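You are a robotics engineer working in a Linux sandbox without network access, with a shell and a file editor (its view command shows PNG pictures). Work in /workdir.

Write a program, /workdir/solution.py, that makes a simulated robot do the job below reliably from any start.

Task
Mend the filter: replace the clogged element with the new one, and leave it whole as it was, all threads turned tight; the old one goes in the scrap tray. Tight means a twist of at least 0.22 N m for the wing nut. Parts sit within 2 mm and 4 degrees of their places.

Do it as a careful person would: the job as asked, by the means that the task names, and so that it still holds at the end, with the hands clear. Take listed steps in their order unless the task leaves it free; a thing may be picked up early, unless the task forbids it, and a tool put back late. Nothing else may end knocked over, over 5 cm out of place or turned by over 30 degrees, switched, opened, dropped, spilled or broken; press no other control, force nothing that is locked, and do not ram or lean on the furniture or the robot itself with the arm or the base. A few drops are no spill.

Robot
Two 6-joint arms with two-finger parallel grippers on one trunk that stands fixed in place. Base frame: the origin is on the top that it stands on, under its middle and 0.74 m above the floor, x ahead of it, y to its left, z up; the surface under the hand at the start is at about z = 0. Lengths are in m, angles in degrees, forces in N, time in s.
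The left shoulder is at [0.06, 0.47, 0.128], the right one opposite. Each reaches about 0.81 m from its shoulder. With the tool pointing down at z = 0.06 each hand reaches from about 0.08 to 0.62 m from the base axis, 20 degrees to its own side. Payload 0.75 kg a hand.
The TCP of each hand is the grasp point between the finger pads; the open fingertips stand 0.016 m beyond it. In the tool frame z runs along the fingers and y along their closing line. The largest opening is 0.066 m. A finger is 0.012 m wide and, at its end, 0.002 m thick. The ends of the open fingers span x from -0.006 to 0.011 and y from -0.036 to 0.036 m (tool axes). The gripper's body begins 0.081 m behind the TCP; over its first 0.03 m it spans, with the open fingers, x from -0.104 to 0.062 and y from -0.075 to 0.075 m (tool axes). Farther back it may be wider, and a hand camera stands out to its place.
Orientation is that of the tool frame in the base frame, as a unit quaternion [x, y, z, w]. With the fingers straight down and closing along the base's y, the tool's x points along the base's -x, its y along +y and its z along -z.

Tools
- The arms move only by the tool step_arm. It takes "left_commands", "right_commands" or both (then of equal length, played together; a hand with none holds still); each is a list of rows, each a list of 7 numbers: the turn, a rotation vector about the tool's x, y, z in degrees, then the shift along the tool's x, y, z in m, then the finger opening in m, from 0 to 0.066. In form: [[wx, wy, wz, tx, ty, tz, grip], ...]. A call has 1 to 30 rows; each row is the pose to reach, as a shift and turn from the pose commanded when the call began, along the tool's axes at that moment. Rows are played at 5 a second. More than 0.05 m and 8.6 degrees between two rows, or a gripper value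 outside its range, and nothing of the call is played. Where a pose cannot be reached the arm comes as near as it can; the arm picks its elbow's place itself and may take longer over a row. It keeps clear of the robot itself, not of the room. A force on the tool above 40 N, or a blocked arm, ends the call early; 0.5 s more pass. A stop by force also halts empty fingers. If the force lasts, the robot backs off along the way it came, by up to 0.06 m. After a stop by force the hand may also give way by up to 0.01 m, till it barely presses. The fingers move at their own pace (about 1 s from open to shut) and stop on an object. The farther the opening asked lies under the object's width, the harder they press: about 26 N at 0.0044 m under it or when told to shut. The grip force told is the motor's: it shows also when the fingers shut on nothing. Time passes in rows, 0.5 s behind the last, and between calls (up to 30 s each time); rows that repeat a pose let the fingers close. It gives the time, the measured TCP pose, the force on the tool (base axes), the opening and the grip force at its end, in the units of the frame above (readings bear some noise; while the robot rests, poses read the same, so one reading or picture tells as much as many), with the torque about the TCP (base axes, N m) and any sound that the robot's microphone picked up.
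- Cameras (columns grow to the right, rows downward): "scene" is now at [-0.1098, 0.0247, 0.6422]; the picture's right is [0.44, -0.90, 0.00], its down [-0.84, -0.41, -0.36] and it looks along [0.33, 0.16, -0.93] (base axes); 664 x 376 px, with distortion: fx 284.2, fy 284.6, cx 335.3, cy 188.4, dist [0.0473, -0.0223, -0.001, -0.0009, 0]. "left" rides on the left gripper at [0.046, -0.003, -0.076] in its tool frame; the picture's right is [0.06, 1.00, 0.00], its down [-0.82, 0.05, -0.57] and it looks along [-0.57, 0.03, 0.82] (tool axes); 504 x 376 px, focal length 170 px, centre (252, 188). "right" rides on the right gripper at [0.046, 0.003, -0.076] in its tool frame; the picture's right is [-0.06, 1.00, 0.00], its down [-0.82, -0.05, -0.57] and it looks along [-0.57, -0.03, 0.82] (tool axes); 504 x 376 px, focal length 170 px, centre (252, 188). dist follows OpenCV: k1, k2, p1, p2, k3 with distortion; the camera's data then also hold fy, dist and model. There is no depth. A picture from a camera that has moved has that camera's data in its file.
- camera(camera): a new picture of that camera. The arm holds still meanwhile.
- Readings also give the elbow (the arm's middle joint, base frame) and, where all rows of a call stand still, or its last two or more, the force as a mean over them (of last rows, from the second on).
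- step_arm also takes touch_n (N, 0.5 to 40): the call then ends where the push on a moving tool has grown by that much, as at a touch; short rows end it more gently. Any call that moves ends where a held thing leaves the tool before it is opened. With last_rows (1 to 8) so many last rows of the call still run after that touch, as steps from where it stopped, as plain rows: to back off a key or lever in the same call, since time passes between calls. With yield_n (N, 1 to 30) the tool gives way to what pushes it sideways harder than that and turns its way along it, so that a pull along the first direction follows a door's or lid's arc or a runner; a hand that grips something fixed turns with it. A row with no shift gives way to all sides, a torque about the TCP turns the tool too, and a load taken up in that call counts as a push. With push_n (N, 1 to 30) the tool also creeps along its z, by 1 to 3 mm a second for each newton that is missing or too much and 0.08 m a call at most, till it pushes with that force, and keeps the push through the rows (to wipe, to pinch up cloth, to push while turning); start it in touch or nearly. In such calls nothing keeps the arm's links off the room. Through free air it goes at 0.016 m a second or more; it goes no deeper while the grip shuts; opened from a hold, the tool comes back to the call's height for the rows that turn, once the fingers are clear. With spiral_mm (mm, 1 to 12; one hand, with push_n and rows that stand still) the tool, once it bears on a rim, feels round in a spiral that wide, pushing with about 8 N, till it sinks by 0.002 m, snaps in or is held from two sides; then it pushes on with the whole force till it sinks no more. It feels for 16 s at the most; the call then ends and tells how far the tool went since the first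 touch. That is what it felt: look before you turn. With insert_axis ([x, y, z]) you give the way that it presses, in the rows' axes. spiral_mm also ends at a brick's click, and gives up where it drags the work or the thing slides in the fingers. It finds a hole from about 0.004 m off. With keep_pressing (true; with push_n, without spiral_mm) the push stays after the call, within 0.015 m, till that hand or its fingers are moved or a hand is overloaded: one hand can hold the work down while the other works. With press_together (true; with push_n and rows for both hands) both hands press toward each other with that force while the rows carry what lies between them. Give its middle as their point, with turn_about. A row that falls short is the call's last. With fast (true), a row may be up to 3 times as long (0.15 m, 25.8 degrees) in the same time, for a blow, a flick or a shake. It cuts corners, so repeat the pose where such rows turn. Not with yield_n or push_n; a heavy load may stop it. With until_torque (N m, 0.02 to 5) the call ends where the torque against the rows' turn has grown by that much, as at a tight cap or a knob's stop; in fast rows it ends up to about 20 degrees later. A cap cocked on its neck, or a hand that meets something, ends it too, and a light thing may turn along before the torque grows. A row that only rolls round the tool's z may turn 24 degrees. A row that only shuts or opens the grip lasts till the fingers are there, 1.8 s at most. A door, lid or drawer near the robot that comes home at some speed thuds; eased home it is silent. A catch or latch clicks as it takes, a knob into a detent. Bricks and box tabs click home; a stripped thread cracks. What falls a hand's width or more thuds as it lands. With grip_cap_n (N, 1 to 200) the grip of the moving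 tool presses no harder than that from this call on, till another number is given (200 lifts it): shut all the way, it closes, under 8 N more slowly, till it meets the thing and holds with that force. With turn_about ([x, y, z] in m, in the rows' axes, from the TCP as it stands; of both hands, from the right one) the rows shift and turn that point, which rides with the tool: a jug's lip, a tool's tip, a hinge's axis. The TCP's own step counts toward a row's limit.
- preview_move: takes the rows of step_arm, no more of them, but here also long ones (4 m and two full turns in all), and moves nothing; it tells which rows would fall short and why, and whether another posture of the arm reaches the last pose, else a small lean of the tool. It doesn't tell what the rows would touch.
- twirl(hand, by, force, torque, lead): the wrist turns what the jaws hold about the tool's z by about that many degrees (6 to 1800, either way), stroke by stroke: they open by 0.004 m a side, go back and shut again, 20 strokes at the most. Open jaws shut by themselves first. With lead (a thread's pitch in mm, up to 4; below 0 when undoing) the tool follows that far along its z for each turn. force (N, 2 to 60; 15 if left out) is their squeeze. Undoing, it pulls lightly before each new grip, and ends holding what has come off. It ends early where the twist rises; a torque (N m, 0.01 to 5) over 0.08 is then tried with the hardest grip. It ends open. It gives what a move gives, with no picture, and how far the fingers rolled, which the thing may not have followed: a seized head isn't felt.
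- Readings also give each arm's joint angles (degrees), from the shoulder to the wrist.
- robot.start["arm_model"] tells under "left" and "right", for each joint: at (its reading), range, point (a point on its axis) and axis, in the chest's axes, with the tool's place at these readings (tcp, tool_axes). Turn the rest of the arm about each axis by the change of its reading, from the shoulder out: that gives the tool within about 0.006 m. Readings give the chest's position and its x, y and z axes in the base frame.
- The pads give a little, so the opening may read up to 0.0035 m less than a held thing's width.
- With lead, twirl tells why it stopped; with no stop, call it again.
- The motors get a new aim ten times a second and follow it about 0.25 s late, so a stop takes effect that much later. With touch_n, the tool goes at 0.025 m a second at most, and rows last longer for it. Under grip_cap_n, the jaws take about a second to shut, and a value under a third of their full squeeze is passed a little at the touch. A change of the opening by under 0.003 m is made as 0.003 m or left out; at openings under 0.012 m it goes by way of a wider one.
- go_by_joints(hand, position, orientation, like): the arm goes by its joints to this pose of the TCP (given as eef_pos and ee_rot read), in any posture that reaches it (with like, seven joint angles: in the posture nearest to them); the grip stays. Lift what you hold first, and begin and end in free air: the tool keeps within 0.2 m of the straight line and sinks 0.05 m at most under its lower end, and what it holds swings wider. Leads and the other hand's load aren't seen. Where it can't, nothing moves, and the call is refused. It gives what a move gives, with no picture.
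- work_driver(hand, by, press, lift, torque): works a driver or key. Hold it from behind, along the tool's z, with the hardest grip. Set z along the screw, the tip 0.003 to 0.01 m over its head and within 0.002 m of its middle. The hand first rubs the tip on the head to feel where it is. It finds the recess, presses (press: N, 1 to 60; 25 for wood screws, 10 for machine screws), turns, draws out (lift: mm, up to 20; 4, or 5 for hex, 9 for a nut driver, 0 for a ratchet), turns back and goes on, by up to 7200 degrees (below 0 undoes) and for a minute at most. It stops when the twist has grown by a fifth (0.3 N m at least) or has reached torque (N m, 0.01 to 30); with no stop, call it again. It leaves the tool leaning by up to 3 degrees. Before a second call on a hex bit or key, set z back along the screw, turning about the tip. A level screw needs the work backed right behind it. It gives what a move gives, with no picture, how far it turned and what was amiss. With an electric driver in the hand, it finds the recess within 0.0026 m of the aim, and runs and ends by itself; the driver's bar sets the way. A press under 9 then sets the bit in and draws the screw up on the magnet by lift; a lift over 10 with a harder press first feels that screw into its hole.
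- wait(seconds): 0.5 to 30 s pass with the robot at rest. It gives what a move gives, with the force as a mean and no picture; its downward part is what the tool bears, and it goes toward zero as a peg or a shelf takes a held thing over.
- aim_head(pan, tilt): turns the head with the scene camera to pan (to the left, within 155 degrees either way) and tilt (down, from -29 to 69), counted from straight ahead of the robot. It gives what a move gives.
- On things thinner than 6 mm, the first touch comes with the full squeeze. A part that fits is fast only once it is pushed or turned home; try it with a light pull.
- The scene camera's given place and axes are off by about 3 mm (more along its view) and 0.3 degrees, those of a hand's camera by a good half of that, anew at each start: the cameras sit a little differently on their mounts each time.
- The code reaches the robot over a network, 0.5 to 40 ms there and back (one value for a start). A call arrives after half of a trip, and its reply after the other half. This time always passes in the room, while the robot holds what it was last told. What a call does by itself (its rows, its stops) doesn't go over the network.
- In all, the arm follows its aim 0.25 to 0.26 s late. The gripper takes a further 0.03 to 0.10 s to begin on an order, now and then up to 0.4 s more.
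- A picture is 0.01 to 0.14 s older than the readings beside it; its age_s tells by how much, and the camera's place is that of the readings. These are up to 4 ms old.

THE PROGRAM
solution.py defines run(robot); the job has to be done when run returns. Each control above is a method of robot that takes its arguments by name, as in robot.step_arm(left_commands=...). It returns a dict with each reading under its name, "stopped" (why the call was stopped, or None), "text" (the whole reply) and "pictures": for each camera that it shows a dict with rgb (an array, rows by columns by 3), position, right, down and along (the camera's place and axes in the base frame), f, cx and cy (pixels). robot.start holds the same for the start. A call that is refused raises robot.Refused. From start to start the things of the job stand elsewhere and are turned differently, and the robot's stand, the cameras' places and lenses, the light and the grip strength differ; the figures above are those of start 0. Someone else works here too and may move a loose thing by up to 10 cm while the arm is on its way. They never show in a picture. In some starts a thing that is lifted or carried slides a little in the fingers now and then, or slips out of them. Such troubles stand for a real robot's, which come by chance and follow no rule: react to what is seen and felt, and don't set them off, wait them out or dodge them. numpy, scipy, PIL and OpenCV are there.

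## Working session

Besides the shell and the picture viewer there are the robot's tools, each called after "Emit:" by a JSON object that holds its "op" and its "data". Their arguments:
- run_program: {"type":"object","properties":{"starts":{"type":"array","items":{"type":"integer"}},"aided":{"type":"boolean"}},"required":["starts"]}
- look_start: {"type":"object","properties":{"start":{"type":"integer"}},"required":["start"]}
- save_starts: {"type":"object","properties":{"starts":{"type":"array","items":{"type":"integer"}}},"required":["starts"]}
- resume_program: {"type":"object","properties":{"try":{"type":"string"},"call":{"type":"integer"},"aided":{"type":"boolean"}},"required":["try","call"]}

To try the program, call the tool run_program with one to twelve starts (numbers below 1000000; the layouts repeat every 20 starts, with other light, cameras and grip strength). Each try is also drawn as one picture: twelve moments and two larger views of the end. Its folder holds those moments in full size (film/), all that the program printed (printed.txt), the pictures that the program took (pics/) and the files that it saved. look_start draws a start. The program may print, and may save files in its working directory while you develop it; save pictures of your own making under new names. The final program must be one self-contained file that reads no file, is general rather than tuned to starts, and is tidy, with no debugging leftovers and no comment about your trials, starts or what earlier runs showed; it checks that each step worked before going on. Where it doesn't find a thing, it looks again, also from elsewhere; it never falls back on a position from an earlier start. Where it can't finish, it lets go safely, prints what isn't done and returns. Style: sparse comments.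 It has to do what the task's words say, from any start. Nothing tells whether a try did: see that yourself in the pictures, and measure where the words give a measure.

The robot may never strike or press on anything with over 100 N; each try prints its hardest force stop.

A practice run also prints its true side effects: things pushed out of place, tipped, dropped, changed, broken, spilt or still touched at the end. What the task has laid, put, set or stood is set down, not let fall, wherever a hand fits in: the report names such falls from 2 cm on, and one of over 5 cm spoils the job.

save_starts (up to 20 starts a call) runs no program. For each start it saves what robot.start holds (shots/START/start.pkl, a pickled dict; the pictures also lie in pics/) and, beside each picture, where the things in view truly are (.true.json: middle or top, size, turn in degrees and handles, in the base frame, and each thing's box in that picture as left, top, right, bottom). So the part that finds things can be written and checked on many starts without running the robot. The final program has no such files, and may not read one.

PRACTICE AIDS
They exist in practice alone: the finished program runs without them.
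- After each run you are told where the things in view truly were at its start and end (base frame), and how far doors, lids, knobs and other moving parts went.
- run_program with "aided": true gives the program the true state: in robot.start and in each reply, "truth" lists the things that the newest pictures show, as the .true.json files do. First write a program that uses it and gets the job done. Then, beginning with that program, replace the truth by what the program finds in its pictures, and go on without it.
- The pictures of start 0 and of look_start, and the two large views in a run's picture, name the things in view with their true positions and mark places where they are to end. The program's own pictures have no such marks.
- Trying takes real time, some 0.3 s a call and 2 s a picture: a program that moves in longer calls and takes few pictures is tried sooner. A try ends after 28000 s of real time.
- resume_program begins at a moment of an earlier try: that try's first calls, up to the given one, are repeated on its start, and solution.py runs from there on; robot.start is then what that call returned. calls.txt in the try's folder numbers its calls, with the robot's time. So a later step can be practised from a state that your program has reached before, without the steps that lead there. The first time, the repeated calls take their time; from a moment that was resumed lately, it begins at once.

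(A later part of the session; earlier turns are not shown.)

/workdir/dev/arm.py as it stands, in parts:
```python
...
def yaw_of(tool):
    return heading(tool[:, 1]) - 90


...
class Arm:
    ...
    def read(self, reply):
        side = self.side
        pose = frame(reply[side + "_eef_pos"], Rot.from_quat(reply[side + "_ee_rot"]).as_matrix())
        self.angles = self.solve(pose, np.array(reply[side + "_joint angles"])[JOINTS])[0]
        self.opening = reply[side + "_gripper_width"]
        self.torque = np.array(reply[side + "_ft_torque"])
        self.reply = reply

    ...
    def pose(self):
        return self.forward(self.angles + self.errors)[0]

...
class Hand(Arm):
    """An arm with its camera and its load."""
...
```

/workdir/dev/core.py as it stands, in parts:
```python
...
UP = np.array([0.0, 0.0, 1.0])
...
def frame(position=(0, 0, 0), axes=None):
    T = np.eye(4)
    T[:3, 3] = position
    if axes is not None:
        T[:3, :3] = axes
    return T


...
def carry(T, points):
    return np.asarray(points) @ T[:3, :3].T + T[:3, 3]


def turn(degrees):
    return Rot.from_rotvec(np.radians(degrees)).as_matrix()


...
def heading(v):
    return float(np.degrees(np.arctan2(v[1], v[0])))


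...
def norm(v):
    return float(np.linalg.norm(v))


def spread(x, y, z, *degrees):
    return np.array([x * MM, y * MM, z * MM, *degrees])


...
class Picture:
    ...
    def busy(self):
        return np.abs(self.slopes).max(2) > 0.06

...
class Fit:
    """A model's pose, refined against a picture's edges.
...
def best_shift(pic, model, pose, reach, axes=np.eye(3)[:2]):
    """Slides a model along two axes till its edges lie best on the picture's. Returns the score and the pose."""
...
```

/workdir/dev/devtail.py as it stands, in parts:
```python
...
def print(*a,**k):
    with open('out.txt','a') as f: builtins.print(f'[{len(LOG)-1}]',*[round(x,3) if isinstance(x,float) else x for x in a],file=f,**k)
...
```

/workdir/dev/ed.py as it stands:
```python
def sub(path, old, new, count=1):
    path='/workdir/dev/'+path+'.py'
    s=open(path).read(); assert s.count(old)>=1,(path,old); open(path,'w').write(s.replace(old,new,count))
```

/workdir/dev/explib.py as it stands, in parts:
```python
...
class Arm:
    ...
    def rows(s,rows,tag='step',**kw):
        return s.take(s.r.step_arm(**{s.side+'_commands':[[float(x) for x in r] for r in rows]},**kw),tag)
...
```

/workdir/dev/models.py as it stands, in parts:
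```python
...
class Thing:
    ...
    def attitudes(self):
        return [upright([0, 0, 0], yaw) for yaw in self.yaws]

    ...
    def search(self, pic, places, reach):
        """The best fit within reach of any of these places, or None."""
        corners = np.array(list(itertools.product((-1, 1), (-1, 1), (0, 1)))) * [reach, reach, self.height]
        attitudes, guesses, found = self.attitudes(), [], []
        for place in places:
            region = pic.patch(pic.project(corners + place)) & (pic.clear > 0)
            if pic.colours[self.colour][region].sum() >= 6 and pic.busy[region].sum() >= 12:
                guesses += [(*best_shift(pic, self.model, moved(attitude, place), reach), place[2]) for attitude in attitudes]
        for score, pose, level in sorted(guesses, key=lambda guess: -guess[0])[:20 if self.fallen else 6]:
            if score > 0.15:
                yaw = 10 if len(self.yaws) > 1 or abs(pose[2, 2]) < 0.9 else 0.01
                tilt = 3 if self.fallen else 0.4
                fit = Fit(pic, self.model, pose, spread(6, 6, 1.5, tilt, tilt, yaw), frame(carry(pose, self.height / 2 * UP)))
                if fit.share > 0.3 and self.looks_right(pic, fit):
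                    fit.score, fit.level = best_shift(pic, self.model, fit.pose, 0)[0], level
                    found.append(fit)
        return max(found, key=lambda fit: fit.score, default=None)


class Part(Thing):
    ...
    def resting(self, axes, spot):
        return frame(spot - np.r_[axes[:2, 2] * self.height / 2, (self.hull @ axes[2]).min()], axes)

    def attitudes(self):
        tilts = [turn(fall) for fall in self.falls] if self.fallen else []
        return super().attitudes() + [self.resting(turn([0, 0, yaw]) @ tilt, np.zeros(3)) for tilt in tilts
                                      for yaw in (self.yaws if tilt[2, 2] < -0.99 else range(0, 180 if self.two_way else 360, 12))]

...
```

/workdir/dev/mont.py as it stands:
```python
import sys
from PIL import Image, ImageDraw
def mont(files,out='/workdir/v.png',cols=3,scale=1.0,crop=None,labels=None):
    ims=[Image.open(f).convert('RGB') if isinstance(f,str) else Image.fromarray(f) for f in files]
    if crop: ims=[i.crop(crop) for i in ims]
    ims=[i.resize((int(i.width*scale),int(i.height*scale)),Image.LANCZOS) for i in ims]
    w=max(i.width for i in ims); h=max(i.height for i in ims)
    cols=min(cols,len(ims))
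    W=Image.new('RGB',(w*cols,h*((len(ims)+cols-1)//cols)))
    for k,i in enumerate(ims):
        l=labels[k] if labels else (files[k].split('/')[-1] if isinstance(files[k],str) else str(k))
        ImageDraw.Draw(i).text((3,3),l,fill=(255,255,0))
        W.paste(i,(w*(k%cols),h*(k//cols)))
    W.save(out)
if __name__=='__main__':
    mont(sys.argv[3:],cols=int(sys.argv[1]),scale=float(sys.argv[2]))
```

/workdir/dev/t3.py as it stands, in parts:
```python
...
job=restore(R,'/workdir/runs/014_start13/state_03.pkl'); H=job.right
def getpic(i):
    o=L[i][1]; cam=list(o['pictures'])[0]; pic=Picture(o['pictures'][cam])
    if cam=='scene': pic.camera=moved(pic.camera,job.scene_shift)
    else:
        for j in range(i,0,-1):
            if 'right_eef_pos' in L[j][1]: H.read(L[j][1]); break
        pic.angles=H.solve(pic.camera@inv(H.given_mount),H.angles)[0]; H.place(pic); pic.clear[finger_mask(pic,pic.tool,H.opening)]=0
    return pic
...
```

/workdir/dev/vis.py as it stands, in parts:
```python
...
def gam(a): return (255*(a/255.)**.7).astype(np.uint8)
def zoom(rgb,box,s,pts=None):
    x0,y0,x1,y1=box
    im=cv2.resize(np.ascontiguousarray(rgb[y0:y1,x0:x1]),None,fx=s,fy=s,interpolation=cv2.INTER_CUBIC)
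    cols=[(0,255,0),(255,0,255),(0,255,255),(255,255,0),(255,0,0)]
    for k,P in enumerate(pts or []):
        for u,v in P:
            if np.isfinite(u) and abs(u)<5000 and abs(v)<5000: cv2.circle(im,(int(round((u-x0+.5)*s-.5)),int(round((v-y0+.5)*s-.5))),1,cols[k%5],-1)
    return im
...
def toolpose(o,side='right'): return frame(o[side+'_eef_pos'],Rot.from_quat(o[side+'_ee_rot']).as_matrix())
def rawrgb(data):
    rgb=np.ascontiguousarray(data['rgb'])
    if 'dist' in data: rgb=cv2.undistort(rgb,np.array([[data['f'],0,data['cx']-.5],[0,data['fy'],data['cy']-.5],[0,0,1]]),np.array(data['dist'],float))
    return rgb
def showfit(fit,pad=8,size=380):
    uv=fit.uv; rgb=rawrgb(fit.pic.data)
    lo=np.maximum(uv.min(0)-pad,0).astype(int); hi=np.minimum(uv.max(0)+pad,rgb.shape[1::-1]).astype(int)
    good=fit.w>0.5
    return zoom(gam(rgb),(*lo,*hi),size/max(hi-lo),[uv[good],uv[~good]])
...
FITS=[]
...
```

View /workdir/v.png

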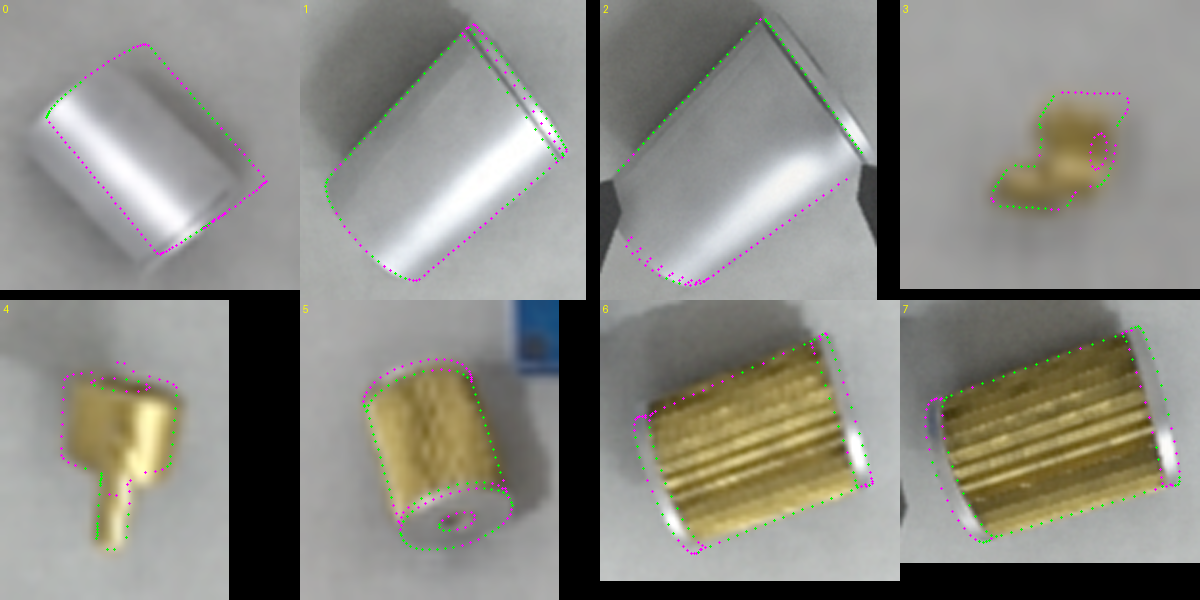

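```bash
cd /workdir && ./py - <<'EOF'
from ed import sub
sub('models','''        return super().attitudes() + [self.resting(turn([0, 0, yaw]) @ tilt, np.zeros(3)) for tilt in tilts
''','''        first = heading(self.pose[:, 2]) + 90 if self.fallen else 0
        return super().attitudes() + [self.resting(turn([0, 0, first + yaw]) @ tilt, np.zeros(3)) for tilt in tilts
''')
EOF
cat > dev/t4.py <<'EOF'
from t3 import *
c=job.cover; c.fallen=True; ims=[]
for i in (17,19,21):
    pic=getpic(i); c.pose=c.resting(turn([0,0,-141.4+90])@turn([90,0,0]),np.array([.124,-.268,0])); FITS.clear()
    fit=c.search(pic,[c.spot],0.014)
    for f in sorted([f for f in FITS if hasattr(f,'score')],key=lambda f:-f.score)[:7]: print(i,round(f.score,2),round(f.share,2),carry(f.pose,.039*UP)*1000,round(heading(f.pose[:,2])),round(f.pose[2,2],2))
    f=Fit(pic,c.model,c.pose,spread(6,6,1.5,3,3,10),frame(c.middle)); print('  true',best_shift(pic,c.model,f.pose,0)[0],f.share); ims.append(showfit(f,size=400))
mont(ims,cols=3)
EOF
./py dev/t4.py
```

```text
17 0.55 0.37 [ 127.63 -280.45   27.8 ] -151 0.03
17 0.46 0.64 [ 119.74 -269.21   27.35] -145 0.06
17 0.43 0.54 [ 121.37 -267.48   27.49] -139 -0.07
17 0.43 0.3 [ 128.78 -279.49   27.78] 29 -0.03
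17 0.41 0.33 [ 127.67 -278.77   27.62] -140 0.02
17 0.37 0.49 [ 121.   -268.1    27.59] 35 -0.06
17 0.37 0.33 [ 130.65 -270.94   27.6 ] 57 -0.0
  true 0.3945455067340857 0.555815577507019
19 0.67 0.71 [ 123.9  -268.38   30.21] -141 -0.01
19 0.58 0.57 [ 126.45 -266.24   27.18] 39 -0.03
19 0.52 0.39 [ 126.68 -268.31   26.71] -148 -0.03
19 0.47 0.34 [ 126.79 -269.     28.3 ] -135 -0.03
19 0.45 0.3 [ 127.96 -268.59   27.73] 46 -0.03
19 0.42 0.33 [ 127.5  -267.56   27.65] 30 -0.0
  true 0.673759865361344 0.7134888172149658
  true 0.7180915441521106 0.6282941102981567
```

View /workdir/v.png

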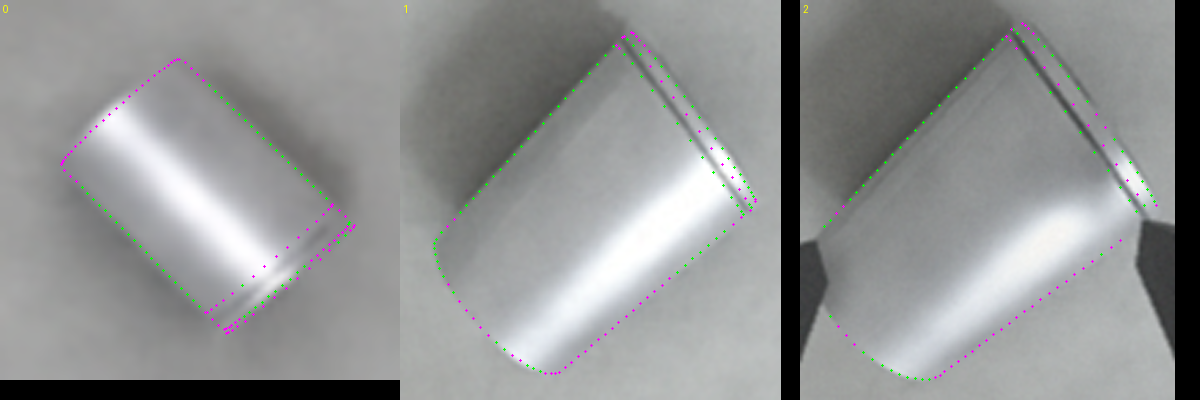

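```bash
cd /workdir && ./py - <<'EOF'
from ed import sub
sub('models','seam = 0.0065 * norm(eye)','seam = 0.004 * norm(eye - top * UP)')
sub('models','''        corners = np.array(list(itertools.product((-1, 1), (-1, 1), (0, 1)))) * [reach, reach, self.height]
''','''        corners = np.array(list(itertools.product((-1, 1), (-1, 1), (0, 1)))) * [reach + self.radius / 2, reach + self.radius / 2, self.height]
''')
sub('models',' and pic.busy[region].sum() >= 12:',' and pic.busy[region].any():')
EOF
./py dev/t4.py; ./mk e11
```

```text
17 0.55 0.37 [ 127.63 -280.45   27.8 ] -151 0.03
17 0.46 0.64 [ 119.74 -269.21   27.35] -145 0.06
17 0.44 0.32 [ 129.26 -279.7    27.8 ] 29 -0.04
17 0.43 0.33 [ 128.11 -278.27   27.69] -139 0.01
17 0.42 0.31 [ 122.31 -270.05   27.67] -119 -0.03
17 0.42 0.37 [ 131.48 -277.23   27.66] -130 -0.02
17 0.37 0.33 [ 130.65 -270.94   27.6 ] 57 -0.0
  true 0.4142540130549174 0.5465561747550964
19 0.68 0.7 [ 123.89 -268.4    30.32] -141 -0.0
19 0.58 0.56 [ 126.44 -266.23   27.2 ] 39 -0.03
19 0.51 0.41 [ 126.74 -268.51   26.88] -148 -0.02
19 0.47 0.32 [ 126.84 -269.03   28.31] -135 -0.03
19 0.42 0.32 [ 127.85 -267.81   28.3 ] 46 -0.03
19 0.42 0.31 [ 127.47 -267.52   27.53] 30 -0.0
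  true 0.6765007165238515 0.6959728002548218
21 0.7 0.65 [ 123.42 -267.14   29.98] -141 -0.0
21 0.65 0.52 [ 126.5  -264.55   27.96] 39 -0.01
21 0.4 0.3 [ 126.71 -266.58   27.03] -129 0.03
  true 0.7033811581072974 0.6552039384841919
```

```bash
cd /workdir && ./py - <<'EOF'
from ed import sub
sub('models','return max(found, key=lambda fit: fit.score, default=None)','return max(found, key=lambda fit: fit.score + fit.share, default=None)')
EOF
./mk e11
```

```text
(no output)
```

Emit:
{"op": "run_program", "data": {"starts": [100,105]}}

```text
start 100: the program ran to its end; ended at 556 s after 331 calls; force stops 0; side effects: none; picture: runs/019_start100/film.png
truly, at the start (base frame, m): new element middle [0.288, 0.066, 0.028], turned -68.0 degrees; filter cover middle [0.31, -0.07, 0.067], turned -90.0 degrees; wing nut middle [0.31, -0.07, 0.116], turned -90.0 degrees; scrap tray top [0.217, 0.201, 0.004], turned -66.0 degrees; scrap tray middle [0.217, 0.201, 0.015], turned -66.0 degrees; gauging probe middle [0.22, 0.42, 0.066], turned -90.0 degrees; filter leaflet middle [0.512, -0.035, 0.133], turned -96.0 degrees; probe slide middle [0.359, 0.482, 0.079], slid to 0.0 (shut 0.0, open 0.042); swing arm middle [0.373, 0.497, 0.08], turned to 80.0 degrees (shut 0.0, open 80.0)
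truly, at the end (base frame, m): new element middle [0.31, -0.07, 0.062], turned -97.0 degrees; filter cover middle [0.31, -0.07, 0.067], turned -90.0 degrees; wing nut middle [0.31, -0.07, 0.116], turned -62.0 degrees; clogged element middle [0.219, 0.204, 0.032], turned -31.0 degrees; scrap tray top [0.217, 0.201, 0.004], turned -66.0 degrees; gauging probe middle [0.22, 0.42, 0.066], turned -90.0 degrees; probe slide middle [0.359, 0.482, 0.079], slid to 0.0 (shut 0.0, open 0.042); swing arm middle [0.373, 0.497, 0.08], turned to 80.0 degrees (shut 0.0, open 80.0); probe leaflet middle [0.569, 0.59, 0.133], turned -90.0 degrees; scrap tray middle [0.217, 0.201, 0.015], turned -66.0 degrees; copper test workpiece middle [0.31, 0.78, 0.008], turned -90.0 degrees
truly, parts that move: probe slide slides from 0 (shut) to 42 (open) mm: 0 at the start, 0 to 0 on the way, 0 at the end; swing arm turns from 0 (shut) to 80 (open) degrees: 80 at the start, 80 to 80 on the way, 80 at the end

start 105: the program ran to its end; ended at 521 s after 305 calls; force stops 0; side effects: none; picture: runs/019_start105/film.png
truly, at the start (base frame, m): new element middle [0.234, -0.131, 0.028], turned -164.0 degrees; filter cover middle [0.36, -0.17, 0.067], turned -90.0 degrees; wing nut middle [0.36, -0.17, 0.116], turned -90.0 degrees; scrap tray top [0.35, 0.139, 0.004], turned -55.0 degrees; swing arm middle [0.423, 0.397, 0.08], turned to 80.0 degrees (shut 0.0, open 80.0); probe slide middle [0.409, 0.382, 0.079], slid to 0.0 (shut 0.0, open 0.042); gauging probe middle [0.27, 0.32, 0.066], turned -90.0 degrees; probe leaflet middle [0.619, 0.49, 0.133], turned -90.0 degrees; filter leaflet middle [0.585, -0.243, 0.133], turned -78.0 degrees; copper test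 workpiece middle [0.36, 0.68, 0.008], turned -90.0 degrees; scrap tray middle [0.35, 0.139, 0.015], turned -55.0 degrees
truly, at the end (base frame, m): filter cover middle [0.361, -0.17, 0.067], turned -90.0 degrees; wing nut middle [0.36, -0.17, 0.116], turned -64.0 degrees; clogged element middle [0.353, 0.14, 0.032], turned -58.0 degrees; scrap tray top [0.35, 0.139, 0.004], turned -55.0 degrees; gauging probe middle [0.27, 0.32, 0.066], turned -90.0 degrees; probe slide middle [0.409, 0.382, 0.079], slid to 0.0 (shut 0.0, open 0.042); swing arm middle [0.423, 0.397, 0.08], turned to 80.0 degrees (shut 0.0, open 80.0); copper test workpiece middle [0.36, 0.68, 0.008], turned -90.0 degrees; probe leaflet middle [0.619, 0.49, 0.133], turned -90.0 degrees; filter leaflet middle [0.585, -0.243, 0.133], turned -78.0 degrees; scrap tray middle [0.35, 0.139, 0.015], turned -55.0 degrees
truly, parts that move: swing arm turns from 0 (shut) to 80 (open) degrees: 80 at the start, 80 to 80 on the way, 80 at the end; probe slide slides from 0 (shut) to 42 (open) mm: 0 at the start, 0 to 0 on the way, 0 at the end
```

```bash
cd /workdir; grep -v "survey\|  sight\|calib" runs/019_start100/out.txt | cut -c1-190
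```

```text
[4] found filter [312.19 -70.58   0.  ] 0.665
[4] found scrap tray [216.54 202.17   0.  ] 0.764
[4] found new element [287.01  65.9    0.  ] 0.654
[6] mount 0.778 [-0.76  1.74 -0.15 -0.02 -0.04  0.1 ]
[13] == 00 24.4 34.641
[15]   on rod wing nut 0.64 0.94 [  0.15   0.43 105.97   0.1    0.07  90.09]
[18]   on rod wing nut 0.58 0.96 [ -1.21  -0.65 105.56   0.15   0.14  90.08]
[20]   closed wing nut 0.017 0.017 [ 0.07 -1.31 15.82]
[21] stroke 180 1.208 106.766 [-3.9, -6.7, -12.5] [ 0.27 -0.04 -0.1 ] 37.9
[25]   on rod wing nut 0.67 0.96 [ -1.11  -0.69 106.38   0.15   0.15  88.57]
[26]   closed wing nut 0.017 0.017 [-0.44 -0.86 18.22]
[27] stroke 180 1.406 107.778 [-3.4, -6.9, -10.4] [ 0.12  0.06 -0.13] 46.5
[31]   closed wing nut 0.017 0.017 [ 0.15  0.22 20.03]
[32] stroke 180 1.304 109.087 [1.9, 3.7, -9.9] [ 0.12 -0.15 -0.16] 54.9
[36]   on rod wing nut 0.77 0.94 [ -1.23  -0.86 106.95   0.06   0.06  86.15]
[38]   closed wing nut 0.017 0.017 [ 0.37 -0.89 15.45]
[39] stroke 180 2.395 109.344 [0.5, 0.0, -10.5] [ 0.24 -0.06 -0.13] 65.2
[44]   closed wing nut 0.017 0.017 [-0.06  0.25 18.05]
[45] stroke 180 1.006 110.349 [0.0, -1.0, -9.9] [ 0.24 -0.08 -0.13] 75.0
[49]   closed wing nut 0.017 0.017 [ 1.   -0.   19.45]
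[50] stroke 180 1.708 112.059 [-3.5, -4.4, -10.7] [ 0.24 -0.12 -0.1 ] 83.4
[54]   on rod wing nut 0.62 0.96 [ -1.34  -0.8  108.76   0.01   0.02  78.84]
[57]   closed wing nut 0.017 0.017 [ 0.28 -1.03 18.44]
[58] stroke 180 1.581 110.344 [0.4, -0.8, -12.2] [ 0.26 -0.1  -0.08] 94.7
[62]   closed wing nut 0.017 0.017 [-0.69 -0.19 20.44]
[63] stroke 180 1.212 111.568 [-4.0, -6.2, -8.5] [ 0.04 -0.02 -0.09] 103.1
[68]   closed wing nut 0.017 0.017 [ 1.73  0.14 16.92]
[69] stroke 180 2.971 114.531 [-0.9, 0.3, -13.8] [ 0.34 -0.14 -0.13] 113.1
[70]    stop: row 5 : the force on the tool changed by as much as was asked; the com
[74]   on rod wing nut 0.69 0.84 [ -1.29  -0.44 110.69  -0.05  -0.07  64.14]
[78]   closed wing nut 0.041 0.017 [-0.19  1.17 17.89]
[78] Trouble: the fingers missed the wing nut.
[78] == 01t 125.9 180.502
[84]   on rod wing nut 0.75 0.82 [  0.04  -1.11 112.91  -0.04  -0.22 146.18]
[87]   on rod wing nut 0.75 0.95 [ -0.39  -1.13 111.23   0.07   0.2  146.39]
[88]   closed wing nut 0.017 0.017 [ 0.9  -0.39 19.38]
[89] stroke 180 1.233 112.451 [-0.5, -0.9, -13.7] [ 0.18 -0.03 -0.12] 141.5
[93]   on rod wing nut 0.79 0.98 [ -0.31  -0.79 111.89   0.     0.15 144.79]
[95]   closed wing nut 0.017 0.017 [ 0.16 -0.15 15.91]
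[96] stroke 180 6.702 118.587 [2.3, 5.0, -1.9] [-0.05  0.   -0.09] 151.8
[98] == 02 155.9 222.715
[99] park wing nut [ 0.25 -0.21  0.  ] -255.0 -0.0 -0.154
[101]   load wing nut 0.89 [0.37 0.03 0.41 0.15 0.1  2.29] 0.88 [0.02 0.04 0.88 0.32 0.71 2.34]
[102]    stop: row 11 : the force on the tool changed by as much as was asked; the co
[102]   lowered [1.91 0.27 1.15] [0.7, 1.6, 0.7]
[106] == 03 168.7 244.959
[108]   on rod cover 0.83 0.88 [-0.36 -0.33 28.08 -0.19  0.22 -0.  ]
[112]   closed cover 0.055 0.056 [-0.4  -0.06 67.57]
[114] == 04 183.1 265.62
[115] park cover [ 0.17 -0.07  0.  ] 90.0 0.0 0.374
[117]   load cover 0.62 [ 1.12 -0.01  0.76 -0.02 -0.15 -0.  ] 0.62 [ 1.12  0.02  0.92  0.02 -0.19  0.  ]
[118]   lowered [ 0.32  0.6  -0.02] [0.7, -3.4, 9.9]
[121] == 05 194.4 285.42
[123]   on rod collar 0.84 0.61 [-0.08 -0.6  90.25  0.05 -0.01 -0.  ]
[129]   closed collar 0.033 0.033 [-0.62 -0.8  14.91]
[131] == 06 210.6 308.562
[132] park collar [ 0.15 -0.19  0.  ] -240.001 -0.0 -0.434
[134]   load collar 0.45 [ 1.11 -0.06  0.29  0.05  0.11  0.  ] 0.82 [ 0.36  0.03  2.89 -0.06 -0.04 -0.  ]
[135]    stop: row 11 : the force on the tool changed by as much as was asked; the co
[135]   lowered [-0.89  1.36 -0.97] [-0.3, 1.0, 2.6]
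[139] == 07 223.8 329.949
[142]   on rod clogged element 0.64 0.77 [-0.61 -1.24 34.1  -0.02  0.03 -0.  ]
[146]   closed clogged element 0.04 0.04 [29.2   0.31 42.01]
[148] == 08 243.7 358.402
[151]   load clogged element 0.64 [ 1.02 -0.07  0.67  0.2  -0.21 -0.  ] 0.73 [ 0.39  0.1   2.58  0.45  1.05 -0.  ]
[151]   tray (0.3688102075428345, 0.5428571701049805, array([ -0.78, -13.97,  -0.01,  -0.07,   0.03,   1.11]))
[153]   load clogged element 0.77 [-0.03  0.03  0.03  0.02  0.04 -0.  ] 0.77 [-0.03  0.03  0.04  0.04  0.05 -0.  ]
[153]   tray (0.6548165925122532, 0.8819445371627808, array([ 4.69, 13.47, -5.09, -0.1 , -0.1 , -0.28]))
[155]   load clogged element 0.81 [ 0.01 -0.02  0.08 -0.02  0.01  0.  ] 0.81 [-0.   -0.03  0.1  -0.04  0.03  0.  ]
[155]   tray (0.5951434978166745, 0.9841668009757996, array([-0.09, -0.65, -4.83, -0.17,  0.09, -0.04]))
[156]   lowered [ 2.29  0.72 -4.12] [0.0, 1.2, 4.9]
[159] == 09 269.1 411.254
[162]   seen new element 0.76 0.66 [ 3.34 -1.91  0.  ] [289.76  65.76  -0.48   0.25  -0.2    0.  ]
[164]   seen new element 0.76 0.64 [ 0.04 -0.36  0.  ] [289.73  65.26  -2.09  -0.02  -0.05   0.  ]
[168]   closed new element 0.039 0.04 [11.24  0.2  47.76]
[169] == 10 285.2 434.278
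[170] park new element [ 0.31 -0.31  0.  ] 30.005 0.0 15.175
[172]   load new element 0.74 [ 0.41  0.12  1.25  0.07  0.08 -0.  ] 0.74 [-0.64 -0.03  2.9   0.73 -1.12 -0.  ]
[173]   lowered [ 1.22  2.49 -0.33] [-2.5, -0.6, 10.8]
[176] == 11 298.5 456.832
[179]   seen new element 0.54 0.42 [1.64 4.66 0.  ] [ 313.33 -303.81    0.2     0.08   -0.05    0.  ]
[181]   seen new element 0.68 0.58 [ 0.02 -0.37  0.  ] [ 313.35 -304.13    1.18    0.19   -0.06   -0.  ]
[183]   closed new element 0.039 0.039 [-0.84  1.31 50.16]
[184] == 12 311.0 476.054
[186]   load new element 0.73 [ 1.7   0.03  0.67 -0.07 -0.69 -0.  ] 0.77 [ 1.37 -0.01  1.28 -0.52 -1.84 -0.  ]
[187]   aimed [  0.71  -0.24 120.  ] [-0.23  0.38  0.3 ]
[188]   lowered [-0.52 -0.83 -8.98] [-2.2, -4.0, 0.7]
[189]   lowered [-0.48 -0.26 -1.39] [2.3, 2.1, 12.5]
[193]   on rod new element 0.71 0.73 [-0.06  0.16 34.5   0.12  0.11  0.  ]
[194] == 13 328.9 504.377
[197]   seen collar 0.85 0.9 [-1.29  3.18  0.  ] [ 150.38 -185.34   -0.42   -0.01   -0.01   -0.  ]
[199]   seen collar 0.83 0.74 [ 0.47 -0.21  0.  ] [ 150.84 -185.54   -0.52   -0.02   -0.02   -0.  ]
[203]   closed collar 0.033 0.033 [-0.8  -0.46 17.05]
[204] == 14 343.3 524.903
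[206]   load collar 0.84 [ 1.07  0.11  0.57 -0.02  0.24 -0.  ] 0.69 [ 0.78  0.17  0.98  0.06  0.43 -0.  ]
[208]   aimed [ -0.58  -0.05 119.99] [ -0.15   0.3  -30.38]
[209]   lowered [-0.09  0.54 -7.53] [-0.2, 1.2, 3.0]
[210]   lowered [ 0.51 -0.77 -2.75] [1.6, 3.1, 11.3]
[214]   on rod collar 0.81 0.63 [ 0.36 -0.04 89.52  0.01 -0.   -0.  ]
[215] == 15 359.5 551.671
[218]   seen cover 0.65 0.46 [-0.39  2.98  0.  ] [171.24 -65.62  -0.67  -0.13   0.05  -0.  ]
[220]   seen cover 0.71 0.67 [ 0.9  -1.13  0.  ] [172.03 -66.77   0.99  -0.15   0.21   0.  ]
[224]   closed cover 0.055 0.056 [-0.11 -0.01 67.53]
[225] == 16 373.6 570.292
[227]   load cover 0.85 [ 1.09  0.09  1.13 -0.02  0.05  0.  ] 0.85 [1.04 0.11 1.27 0.03 0.03 0.  ]
[231]   aimed [ -0.11   0.12 120.05] [-0.14  0.04 -0.09]
[232]   lowered [ 0.71  0.07 -4.03] [1.5, 0.9, 1.6]
[233]   lowered [-0.59 -1.05 -0.75] [1.7, 1.8, 11.8]
[237]   on rod cover 0.76 0.71 [ 0.06  0.41 28.87 -0.09  0.2  -0.  ]
[238] == 17 395.1 596.74
[241]   seen wing nut 0.8 0.93 [1.37 2.92 0.  ] [ 253.04 -205.59   -0.03   -0.02   -0.03  100.36]
[243]   seen wing nut 0.79 0.94 [ 0.35 -0.18  0.  ] [ 253.36 -205.78    0.41    0.09    0.11  100.67]
[247]   closed wing nut 0.017 0.017 [-0.47  0.74 19.05]
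[248] == 18 409.6 613.265
[250]   load wing nut 0.85 [ 1.46  0.03  0.21 -0.12  0.2  -0.07] 0.89 [ 1.98  0.09 -0.92 -0.18  1.63  0.1 ]
[252]   aimed [ -0.06   0.12 121.55] [ 0.42  0.31 90.01]
[253]   lowered [-0.4  -0.83 -1.37] [2.5, 2.1, 10.6]
[256] == 19 422.8 632.189
[258]   on rod wing nut 0.78 0.93 [  0.73  -0.39 111.49  -0.08  -0.05  71.53]
[259]   closed wing nut 0.017 0.017 [-1.79 -0.69 17.43]
[260] stroke 180 False 110.335 [4.7, 8.6, 9.3] [-0.11  0.14  0.1 ] 429.9
[265]   closed wing nut 0.017 0.017 [ 0.32 -0.17 18.86]
[266] stroke 180 False 109.415 [-1.3, -3.0, 3.8] [ 0.07 -0.03  0.1 ] 440.4
[270]   on rod wing nut 0.76 0.93 [  0.45   0.   110.14  -0.09  -0.04  73.3 ]
[272]   closed wing nut 0.017 0.017 [ 0.36 -0.36 19.45]
[273] stroke 180 False 109.375 [-0.2, -1.3, 9.1] [-0.27  0.13  0.13] 450.7
[277]   closed wing nut 0.017 0.017 [-1.18 -0.   16.93]
[278] stroke 180 False 108.718 [3.4, 6.4, 2.7] [-0.13 -0.02  0.13] 459.3
[282]   on rod wing nut 0.73 0.93 [ -0.39  -0.06 109.04  -0.03  -0.01  74.37]
[284]   closed wing nut 0.017 0.017 [ 0.09  0.44 18.23]
[285] stroke 180 False 107.969 [-2.5, -3.0, 3.7] [ 0.   -0.04  0.13] 469.7
[290]   closed wing nut 0.017 0.017 [-0.35  0.38 20.53]
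[291] stroke 180 True 107.04 [1.3, 2.5, 1.7] [-0.05 -0.1   0.15] 482.3
[295]   on rod wing nut 0.7 0.94 [  0.37   0.03 107.48  -0.15  -0.07  75.32]
[298]   closed wing nut 0.017 0.017 [ 1.29 -0.29 16.84]
[299] stroke 180 True 106.552 [0.0, -1.2, 10.6] [-0.25  0.25  0.14] 500.4
[303]   on rod wing nut 0.66 0.95 [  0.32  -0.03 106.73  -0.09  -0.08  75.84]
[305]   closed wing nut 0.017 0.017 [ 0.18 -0.21 20.45]
[306] stroke 180 True 106.168 [-5.6, -9.7, 3.9] [ 0.04 -0.09  0.14] 513.2
[310]   on rod wing nut 0.69 0.95 [  0.38  -0.12 106.5    0.03   0.01  75.3 ]
[311]   closed wing nut 0.017 0.017 [-1.07 -0.4  18.  ]
[312] stroke 180 True 105.706 [0.6, 1.1, 4.9] [-0.07 -0.03  0.16] 526.1
[316]   on rod wing nut 0.63 0.94 [  0.41   0.02 105.89  -0.02  -0.01  76.12]
[318]   closed wing nut 0.017 0.017 [-0.52 -0.25 20.8 ]
[319]    stop: row 22 : the torque grew by the amount asked; the commanded pose is now the measured one
[319] stroke 180 True 104.587 [-3.3, -3.8, -0.4] [ 0.13 -0.1  -0.21] 539.7
[320]   proof 147.807 [-0.15 -0.02  0.35] 0.125
[321]   proof 149.44 [ 0.04 -0.24  0.38] 0.125
[322]   proof 151.053 [ 0.03 -0.2   0.4 ] 0.125
[323]   proof 153.064 [-0.01  0.05  0.45] 0.125
[324]   proof 154.89 [ 0.09 -0.19  0.48] 0.125
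[327]   on rod wing nut 0.74 0.87 [ -1.55  -0.49 105.32   0.12   0.06 119.13]
[329] == 20 552.1 812.846
[331] The filter is mended and the clogged element is in the scrap tray.
```

View /workdir/runs/019_start100/film.png

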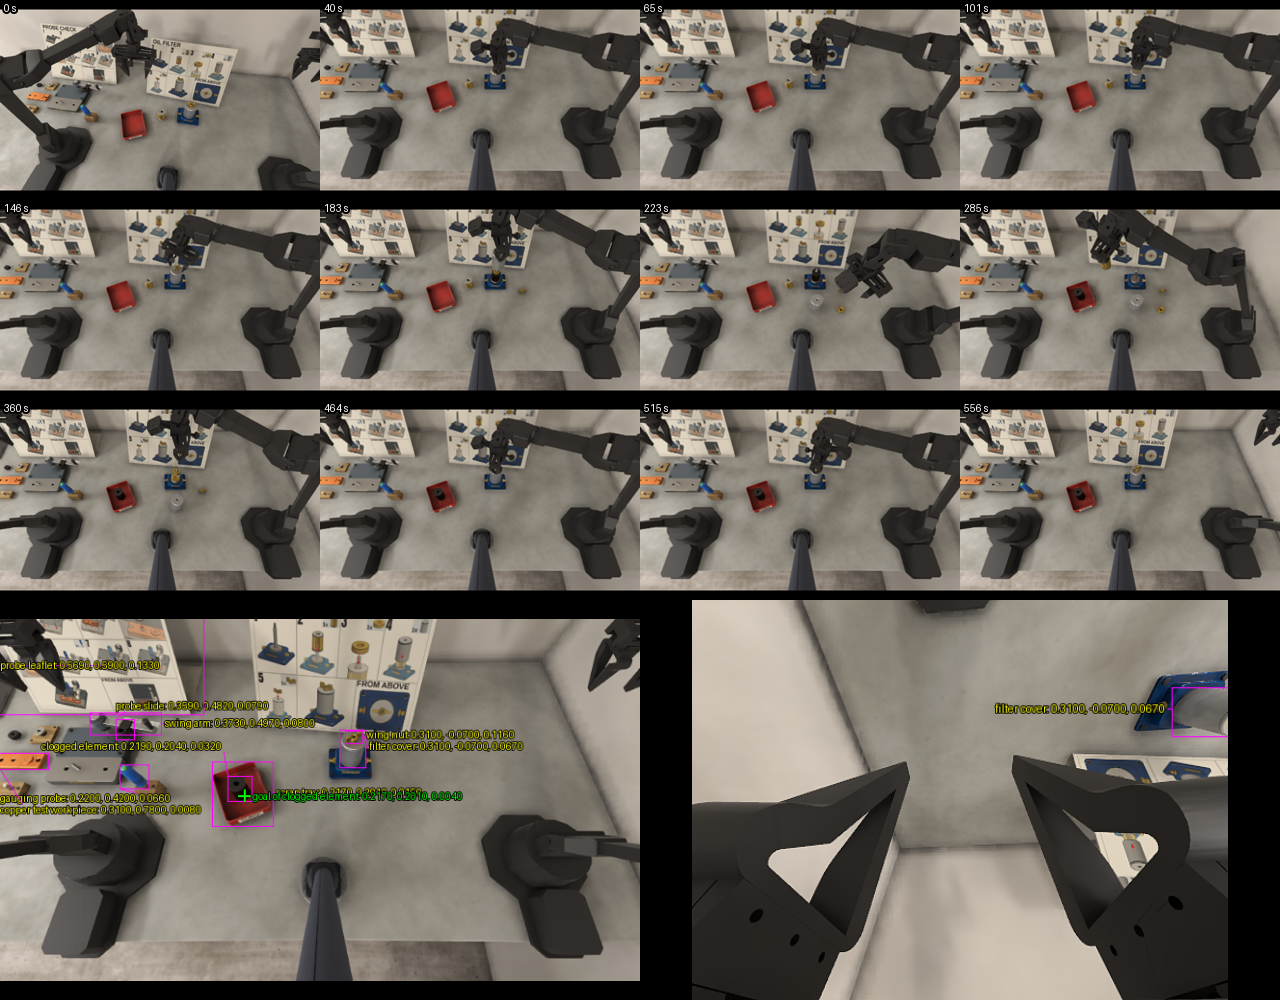

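```bash
cd /workdir && cat > dev/show.py <<'EOF'
from vis import *
run=sys.argv[1]; L=pickle.load(open(f'/workdir/runs/{run}/log.pkl','rb')); ims=[]; lab=[]
box=tuple(map(int,sys.argv[2].split(','))) if sys.argv[2]!='-' else None
for i in map(int,sys.argv[3:]):
    for cam,d in L[i][1]['pictures'].items():
        rgb=gam(rawrgb(d)); ims.append(zoom(rgb,box,400/(box[2]-box[0])) if box else rgb); lab.append(f'{i} {cam}')
mont(ims,cols=3 if box else 2,labels=lab)
EOF
./py dev/show.py 019_start100 170,130,340,300 54 74 84; ./py - <<'EOF'
from vis import *
L=pickle.load(open('/workdir/runs/019_start100/log.pkl','rb'))
for i in range(66,80):
    n,o=L[i]
    if 'right_eef_pos' in o: print(i,n,np.array(o['right_eef_pos'])*1000,round(yaw_of(toolpose(o)),1),o['right_joint angles'][6],o['right_gripper_width'],o['right_ft_force'])
    else: print(i,n)
EOF
grep  "Trouble\|on rod\|proof\|tray (\|^\[[0-9]*\] park\|stop" runs/019_start105/out.txt | cut -c1-150
```

```text
66 step_arm [309.8 -69.  135.6] -97.7 156.4 0.0577 [-0.9, -1.9, -3.3]
67 step_arm [309.7 -69.4 131.5] -97.9 156.6 0.0577 [1.0, 0.6, 1.4]
68 step_arm [309.8 -69.9 131.2] -97.8 156.6 0.0165 [-1.3, -2.6, 1.4]
69 step_arm [310.2 -67.1 134.2] 82.1 -23.2 0.0168 [-0.9, 0.3, -13.8]
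70 step_arm [310.2 -67.3 134.6] 82.4 -23.7 0.0168 [0.5, 0.9, 3.2]
71 step_arm [310.2 -67.4 134.6] 82.6 -23.7 0.0168 [3.1, 4.5, 6.6]
72 step_arm [311.6 -64.6 133.2] 82.6 -23.7 0.0583 [4.0, 6.8, 1.7]
73 step_arm [314.3 -62.2 133.6] -97.2 156.0 0.0583 [1.7, 3.6, -0.4]
74 camera
75 step_arm [315.6 -58.2 132.4] 67.0 -8.1 0.0583 [1.4, 4.3, 1.4]
76 step_arm [310.2 -66.  132.2] 67.4 -8.5 0.0583 [-3.8, -8.2, -1.8]
77 step_arm [308.6 -67.6 131.6] 67.4 -8.4 0.0583 [-4.0, -8.6, -2.1]
78 step_arm [310.  -68.5 131.3] 67.3 -8.4 0.0409 [-0.6, -2.9, 1.2]
79 step_arm [309.6 -67.8 131.6] 67.3 -8.4 0.065 [-0.1, -0.7, 0.1]
[15]   on rod wing nut 0.6 0.85 [  0.35  -0.18 105.87  -0.01  -0.02  90.2 ]
[18]   on rod wing nut 0.6 0.93 [ -0.63   0.68 106.24   0.17   0.16  90.01]
[24]   on rod wing nut 0.57 0.93 [ -0.75   1.16 107.2    0.1    0.11  89.6 ]
[36]   on rod wing nut 0.6 0.91 [ -0.48   0.99 108.91   0.21   0.19  88.73]
[54]   on rod wing nut 0.69 0.96 [ -0.46   0.63 109.92   0.14   0.12  88.08]
[71]   on rod wing nut 0.71 0.94 [ -0.69   0.44 111.39   0.04   0.03  86.72]
[82] survey scrap tray (0.7687326226827416, array([-0.02,  0.01, -0.23]))
[82] park wing nut [ 0.38 -0.31  0.  ] 60.0 -0.0 -0.088
[90]   on rod cover 0.89 0.78 [-0.61 -0.52 28.88 -0.24  0.25  0.  ]
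[95] survey scrap tray (0.768934960178984, array([ 0.1 ,  0.02, -0.37]))
[95] park cover [ 0.26 -0.27  0.  ] 89.999 0.0 0.473
[98]    stop: row 10 : the force on the tool changed by as much as was asked; the co
[104]   on rod collar 0.85 0.56 [ 0.11 -0.56 90.41  0.04  0.01 -0.  ]
[109] survey scrap tray (0.7683984457072931, array([ 0.12,  0.04, -0.41]))
[109] park collar [ 0.3  -0.05  0.  ] -270.0 0.0 0.025
[116] survey scrap tray (0.7701123824497438, array([-0.05, -0.02, -0.23]))
[118]   on rod clogged element 0.66 0.74 [ 0.36 -0.18 34.31 -0.   -0.3  -0.  ]
[126] survey scrap tray (0.7675833230842874, array([-0.13, -0.05, -0.19]))
[127] Trouble: the right arm was held up on its way.
[130] survey scrap tray (0.6193448470075584, array([-0.14, -0.12, -0.17]))
[130] park clogged element [ 0.4  -0.03  0.  ] 44.992 0.0 29.771
[137] survey scrap tray (0.768611790706901, array([ 0.12,  0.04, -0.37]))
[159]   on rod new element 0.8 0.71 [-0.1  -1.2  35.05  0.02 -0.1  -0.  ]
[161] survey scrap tray (0.7695940789940298, array([ 0.1 , -0.  , -0.34]))
[178]   on rod collar 0.82 0.66 [ 0.07 -0.74 89.73  0.02  0.01 -0.  ]
[180] survey scrap tray (0.7675913178418134, array([ 0.08,  0.01, -0.36]))
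[199]   on rod cover 0.92 0.82 [ 0.21 -0.9  28.09 -0.35  0.14  0.  ]
[201] survey scrap tray (0.7675778484199801, array([ 0.15,  0.06, -0.41]))
[217]   on rod wing nut 0.73 0.91 [  0.21   0.43 110.74  -0.08  -0.03  70.75]
[230]   on rod wing nut 0.77 0.91 [ -0.     0.06 110.09  -0.14  -0.08  71.58]
[243]   on rod wing nut 0.77 0.89 [  0.12   0.15 109.42  -0.07  -0.04  72.53]
[255]   on rod wing nut 0.71 0.91 [  0.44   0.63 107.12  -0.07  -0.01  74.8 ]
[262]   on rod wing nut 0.65 0.92 [  0.65   0.37 106.93   0.     0.02  75.74]
[268]   on rod wing nut 0.63 0.94 [  0.39   0.3  106.26  -0.07  -0.05  76.31]
[275]   on rod wing nut 0.59 0.92 [  0.12   0.24 105.55  -0.14  -0.11  77.03]
[278]    stop: row 22 : the torque grew by the amount asked; the commanded pose is now the measured one
[279]   proof 132.964 [-0.07  0.34  0.37] 0.13
[280]   proof 134.759 [0.03 0.33 0.41] 0.13
[281]   proof 135.98 [ 0.04 -0.15  0.43] 0.13
[282]   proof 137.601 [-0.05  0.36  0.48] 0.13
[285]   on rod wing nut 0.7 0.81 [ -0.72   0.72 106.18   0.07   0.09 117.42]
[288] survey scrap tray (0.7689589223494399, array([ 0.02,  0.01, -0.37]))
[297] survey scrap tray (0.7677128519036083, array([ 0.08,  0.04, -0.38]))
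[299]   tray (0.5774036658560411, 0.8484848737716675, array([ 3.  , -1.91, -3.4 , -0.08,  0.16, -0.51]))
[305] survey scrap tray (0.7607841768495426, array([-3.22,  1.78, -0.03]))
```

View /workdir/v.png

```text
The path /workdir/v.png does not exist. Please provide a valid path.
```

```bash
cd /workdir && cat > dev/t5.py <<'EOF'
from vis import *
run,a,b=sys.argv[1],int(sys.argv[2]),int(sys.argv[3])
L=pickle.load(open(f'/workdir/runs/{run}/log.pkl','rb'))
class R: start=L[0][1]
H=Hand(R,'right'); prev=None
for i in range(a,b):
    n,o=L[i]
    if 'right_eef_pos' in o:
        H.read(o); rows=o['args'].get('right_commands')
        print(i,n[:4],np.array(o['right_eef_pos'])*1000,H.angles-(prev if prev is not None else 0),o['right_gripper_width'],o['right_ft_force'],rows and (len(rows),np.array(rows[-1][:6])*[1,1,1,1e3,1e3,1e3]),(o['stopped'] or '')[:0 if not o['stopped'] else 200]); prev=H.angles
for f in sorted(glob.glob(f'/workdir/runs/{run}/state_*.pkl'))[:int(sys.argv[4])]:
    s=pickle.load(open(f,'rb')); print(f[-8:],s['hands']['right'][0]['lag'].ravel())
EOF
./py dev/t5.py 019_start100 57 80 3;  ./py dev/t5.py 019_start105 123 130 0
```

```text
57 step [310.  -68.7 129.9] [ 58.56  23.24  76.47  -1.19  79.19 156.59] 0.0165 [1.8, 1.7, 0.6] (1, array([0., 0., 0., 0., 0., 0.])) 
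58 step [310.  -67.8 131.5] [   0.11   -0.04   -0.25   -0.11    0.16 -179.55] 0.0168 [0.4, -0.8, -12.2] (10, array([  1.8 ,   0.71, 179.62,   2.36,   2.68, -14.74])) 
59 step [310.1 -67.9 131.5] [-0.06 -0.03  0.05  0.11 -0.06 -0.24] 0.0165 [0.1, -0.9, -5.7] (1, array([ 0.05, -0.12,  0.43, -0.45, -0.09,  4.42])) 
60 step [309.9 -68.1 131.7] [-0.02  0.09 -0.19  0.07  0.31 -0.04] 0.0577 [-0.8, -2.3, -3.3] (1, array([0., 0., 0., 0., 0., 0.])) 
61 step [310.1 -67.7 133.2] [ -0.01  -0.05  -0.2    0.     0.06 179.67] 0.0577 [1.5, 1.0, -3.2] (10, array([  -0.18,   -0.15, -179.58,    0.08,    0.42,    0.49])) 
62 step [310.4 -67.6 133.5] [-0.05 -0.06  0.04  0.07 -0.12  0.42] 0.0165 [-0.4, -1.8, -0.1] (1, array([0., 0., 0., 0., 0., 0.])) 
63 step [310.2 -69.  134.7] [   0.     -0.01   -0.22   -0.15    0.72 -179.89] 0.0165 [-4.0, -6.2, -8.5] (10, array([  0.5 ,   0.04, 179.47,   0.81,   0.66,  -8.5 ])) 
64 step [310.2 -69.  134.7] [-0.   -0.    0.    0.   -0.01 -0.41] 0.0165 [-1.7, -3.2, -2.6] (1, array([-0.19,  0.44,  0.09,  1.47,  0.72,  4.78])) 
65 step [310.7 -69.  135.1] [-0.01  0.06 -0.18 -0.11  0.15  0.01] 0.0577 [1.5, 1.9, -1.5] (1, array([0., 0., 0., 0., 0., 0.])) 
66 step [309.8 -69.  135.6] [  0.01  -0.07   0.02   0.18   0.05 179.82] 0.0577 [-0.9, -1.9, -3.3] (10, array([  -0.3 ,    0.11, -179.88,    0.33,   -0.18,    0.52])) 
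67 step [309.7 -69.4 131.5] [ 0.05  0.    0.79 -0.15 -0.87  0.25] 0.0577 [1.0, 0.6, 1.4] (5, array([ 0.52, -1.37, -0.32, -2.08, -1.35, 14.06])) 
68 step [309.8 -69.9 131.2] [ 0.05 -0.02  0.09 -0.22 -0.    0.01] 0.0165 [-1.3, -2.6, 1.4] (1, array([0., 0., 0., 0., 0., 0.])) 
69 step [310.2 -67.1 134.2] [   0.09   -0.01   -0.55    0.12    0.   -179.86] 0.0168 [-0.9, 0.3, -13.8] (10, array([  2.24,   1.12, 179.72,   1.14,   1.4 , -17.85])) 
70 step [310.2 -67.3 134.6] [-0.01 -0.05  0.    0.    0.04 -0.34] 0.0168 [0.5, 0.9, 3.2] (8, array([ 0.22, -0.52,  0.18, -2.19, -1.17, -8.97])) stopped in row 5 (right hand): the force on the tool changed by as much as was asked; the commanded pose now lies on the row's line, as far along as the tool got
71 step [310.2 -67.4 134.6] [ 0.02 -0.17  0.28 -0.07 -0.33 -0.12] 0.0168 [3.1, 4.5, 6.6] (1, array([ 0., -0.,  0.,  0.,  0.,  0.])) 
72 step [311.6 -64.6 133.2] [-0.01  0.07  0.18  0.08 -1.12 -0.  ] 0.0583 [4.0, 6.8, 1.7] (1, array([0., 0., 0., 0., 0., 0.])) 
73 step [314.3 -62.2 133.6] [ -0.12  -0.07   0.07  -0.05  -1.15 179.66] 0.0583 [1.7, 3.6, -0.4] (10, array([   1.72,    0.81, -179.81,   -3.91,   -1.63,    0.22])) 
75 step [315.6 -58.2 132.4] [   0.11   -0.02    0.32    0.02   -1.51 -164.07] 0.0583 [1.4, 4.3, 1.4] (9, array([  -1.56,   -0.42, -165.13,    3.07,    1.41,    1.88])) 
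76 step [310.2 -66.  132.2] [-0.03  0.13 -0.29  0.26  3.08 -0.47] 0.0583 [-3.8, -8.2, -1.8] (5, array([-0.65,  2.99,  0.22,  6.88,  3.83,  1.76])) 
77 step [308.6 -67.6 131.6] [ 0.14  0.08 -0.02 -0.18  0.66  0.16] 0.0583 [-4.0, -8.6, -2.1] (3, array([-0.08,  0.57,  0.  ,  1.99,  0.29, -0.01])) 
78 step [310.  -68.5 131.3] [-0.14  0.14 -0.17 -0.16  0.22 -0.01] 0.0409 [-0.6, -2.9, 1.2] (1, array([0., 0., 0., 0., 0., 0.])) 
79 step [309.6 -67.8 131.6] [-0.02  0.07 -0.18  0.26  0.11 -0.07] 0.065 [-0.1, -0.7, 0.1] (1, array([0., 0., 0., 0., 0., 0.])) 
e_00.pkl [-0.25 -1.19 -0.98 -0.1   0.02 -0.29  0.23 -0.31 -0.21  0.1   0.18  0.3 ]
_01t.pkl [-0.31 -1.67 -0.93  0.04 -0.06 -0.49  0.12 -0.69 -0.1   0.16  0.14 -0.13]
e_02.pkl [-0.31 -1.7  -1.12  0.05  0.1  -0.49  0.12 -0.76 -0.27  0.17  0.28 -0.13]
123 step [ 357.  -177.4   85.3] [ 43.93   1.6  122.62   3.12  25.51   1.8 ] 0.0394 [0.8, -0.5, 3.6] (1, array([0., 0., 0., 0., 0., 0.])) 
124 step [ 354.8 -176.3  177.6] [  0.15  -7.61 -10.72  -0.69  18.7    0.71] 0.0394 [0.2, -1.2, -5.5] (12, array([ -0.57,  -1.59,  -0.55, -55.51,   8.49, -89.97])) 
125 step [ 353.9 -176.5  210.2] [-0.   -1.39 -4.95 -0.05  6.57  0.05] 0.0394 [0.0, -0.3, -6.3] (6, array([  0.1 ,   0.38,  -0.1 , -15.78,   1.88, -28.25])) 
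127 step [346.5 131.5  88. ] [ 18.02  58.91 -67.26   7.    10.07 -13.21] 0.0394 [8.0, 13.8, -1.6] (19, array([ -16.14,    2.07,  -25.7 , -100.13,  232.14,  209.96])) 
128 step [346.6 131.7 128. ] [  0.02   1.96 -11.56  -0.79   9.88   1.2 ] 0.0394 [-8.4, -16.8, -4.3] (6, array([ -0.14,   1.33,   0.06, -13.53,   1.66, -21.44])) 
129 step [346.6 131.8 128.2] [ 0.    0.08 -0.19 -0.01  0.11  0.02] 0.0394 [-8.6, -17.3, -3.4] None 
```

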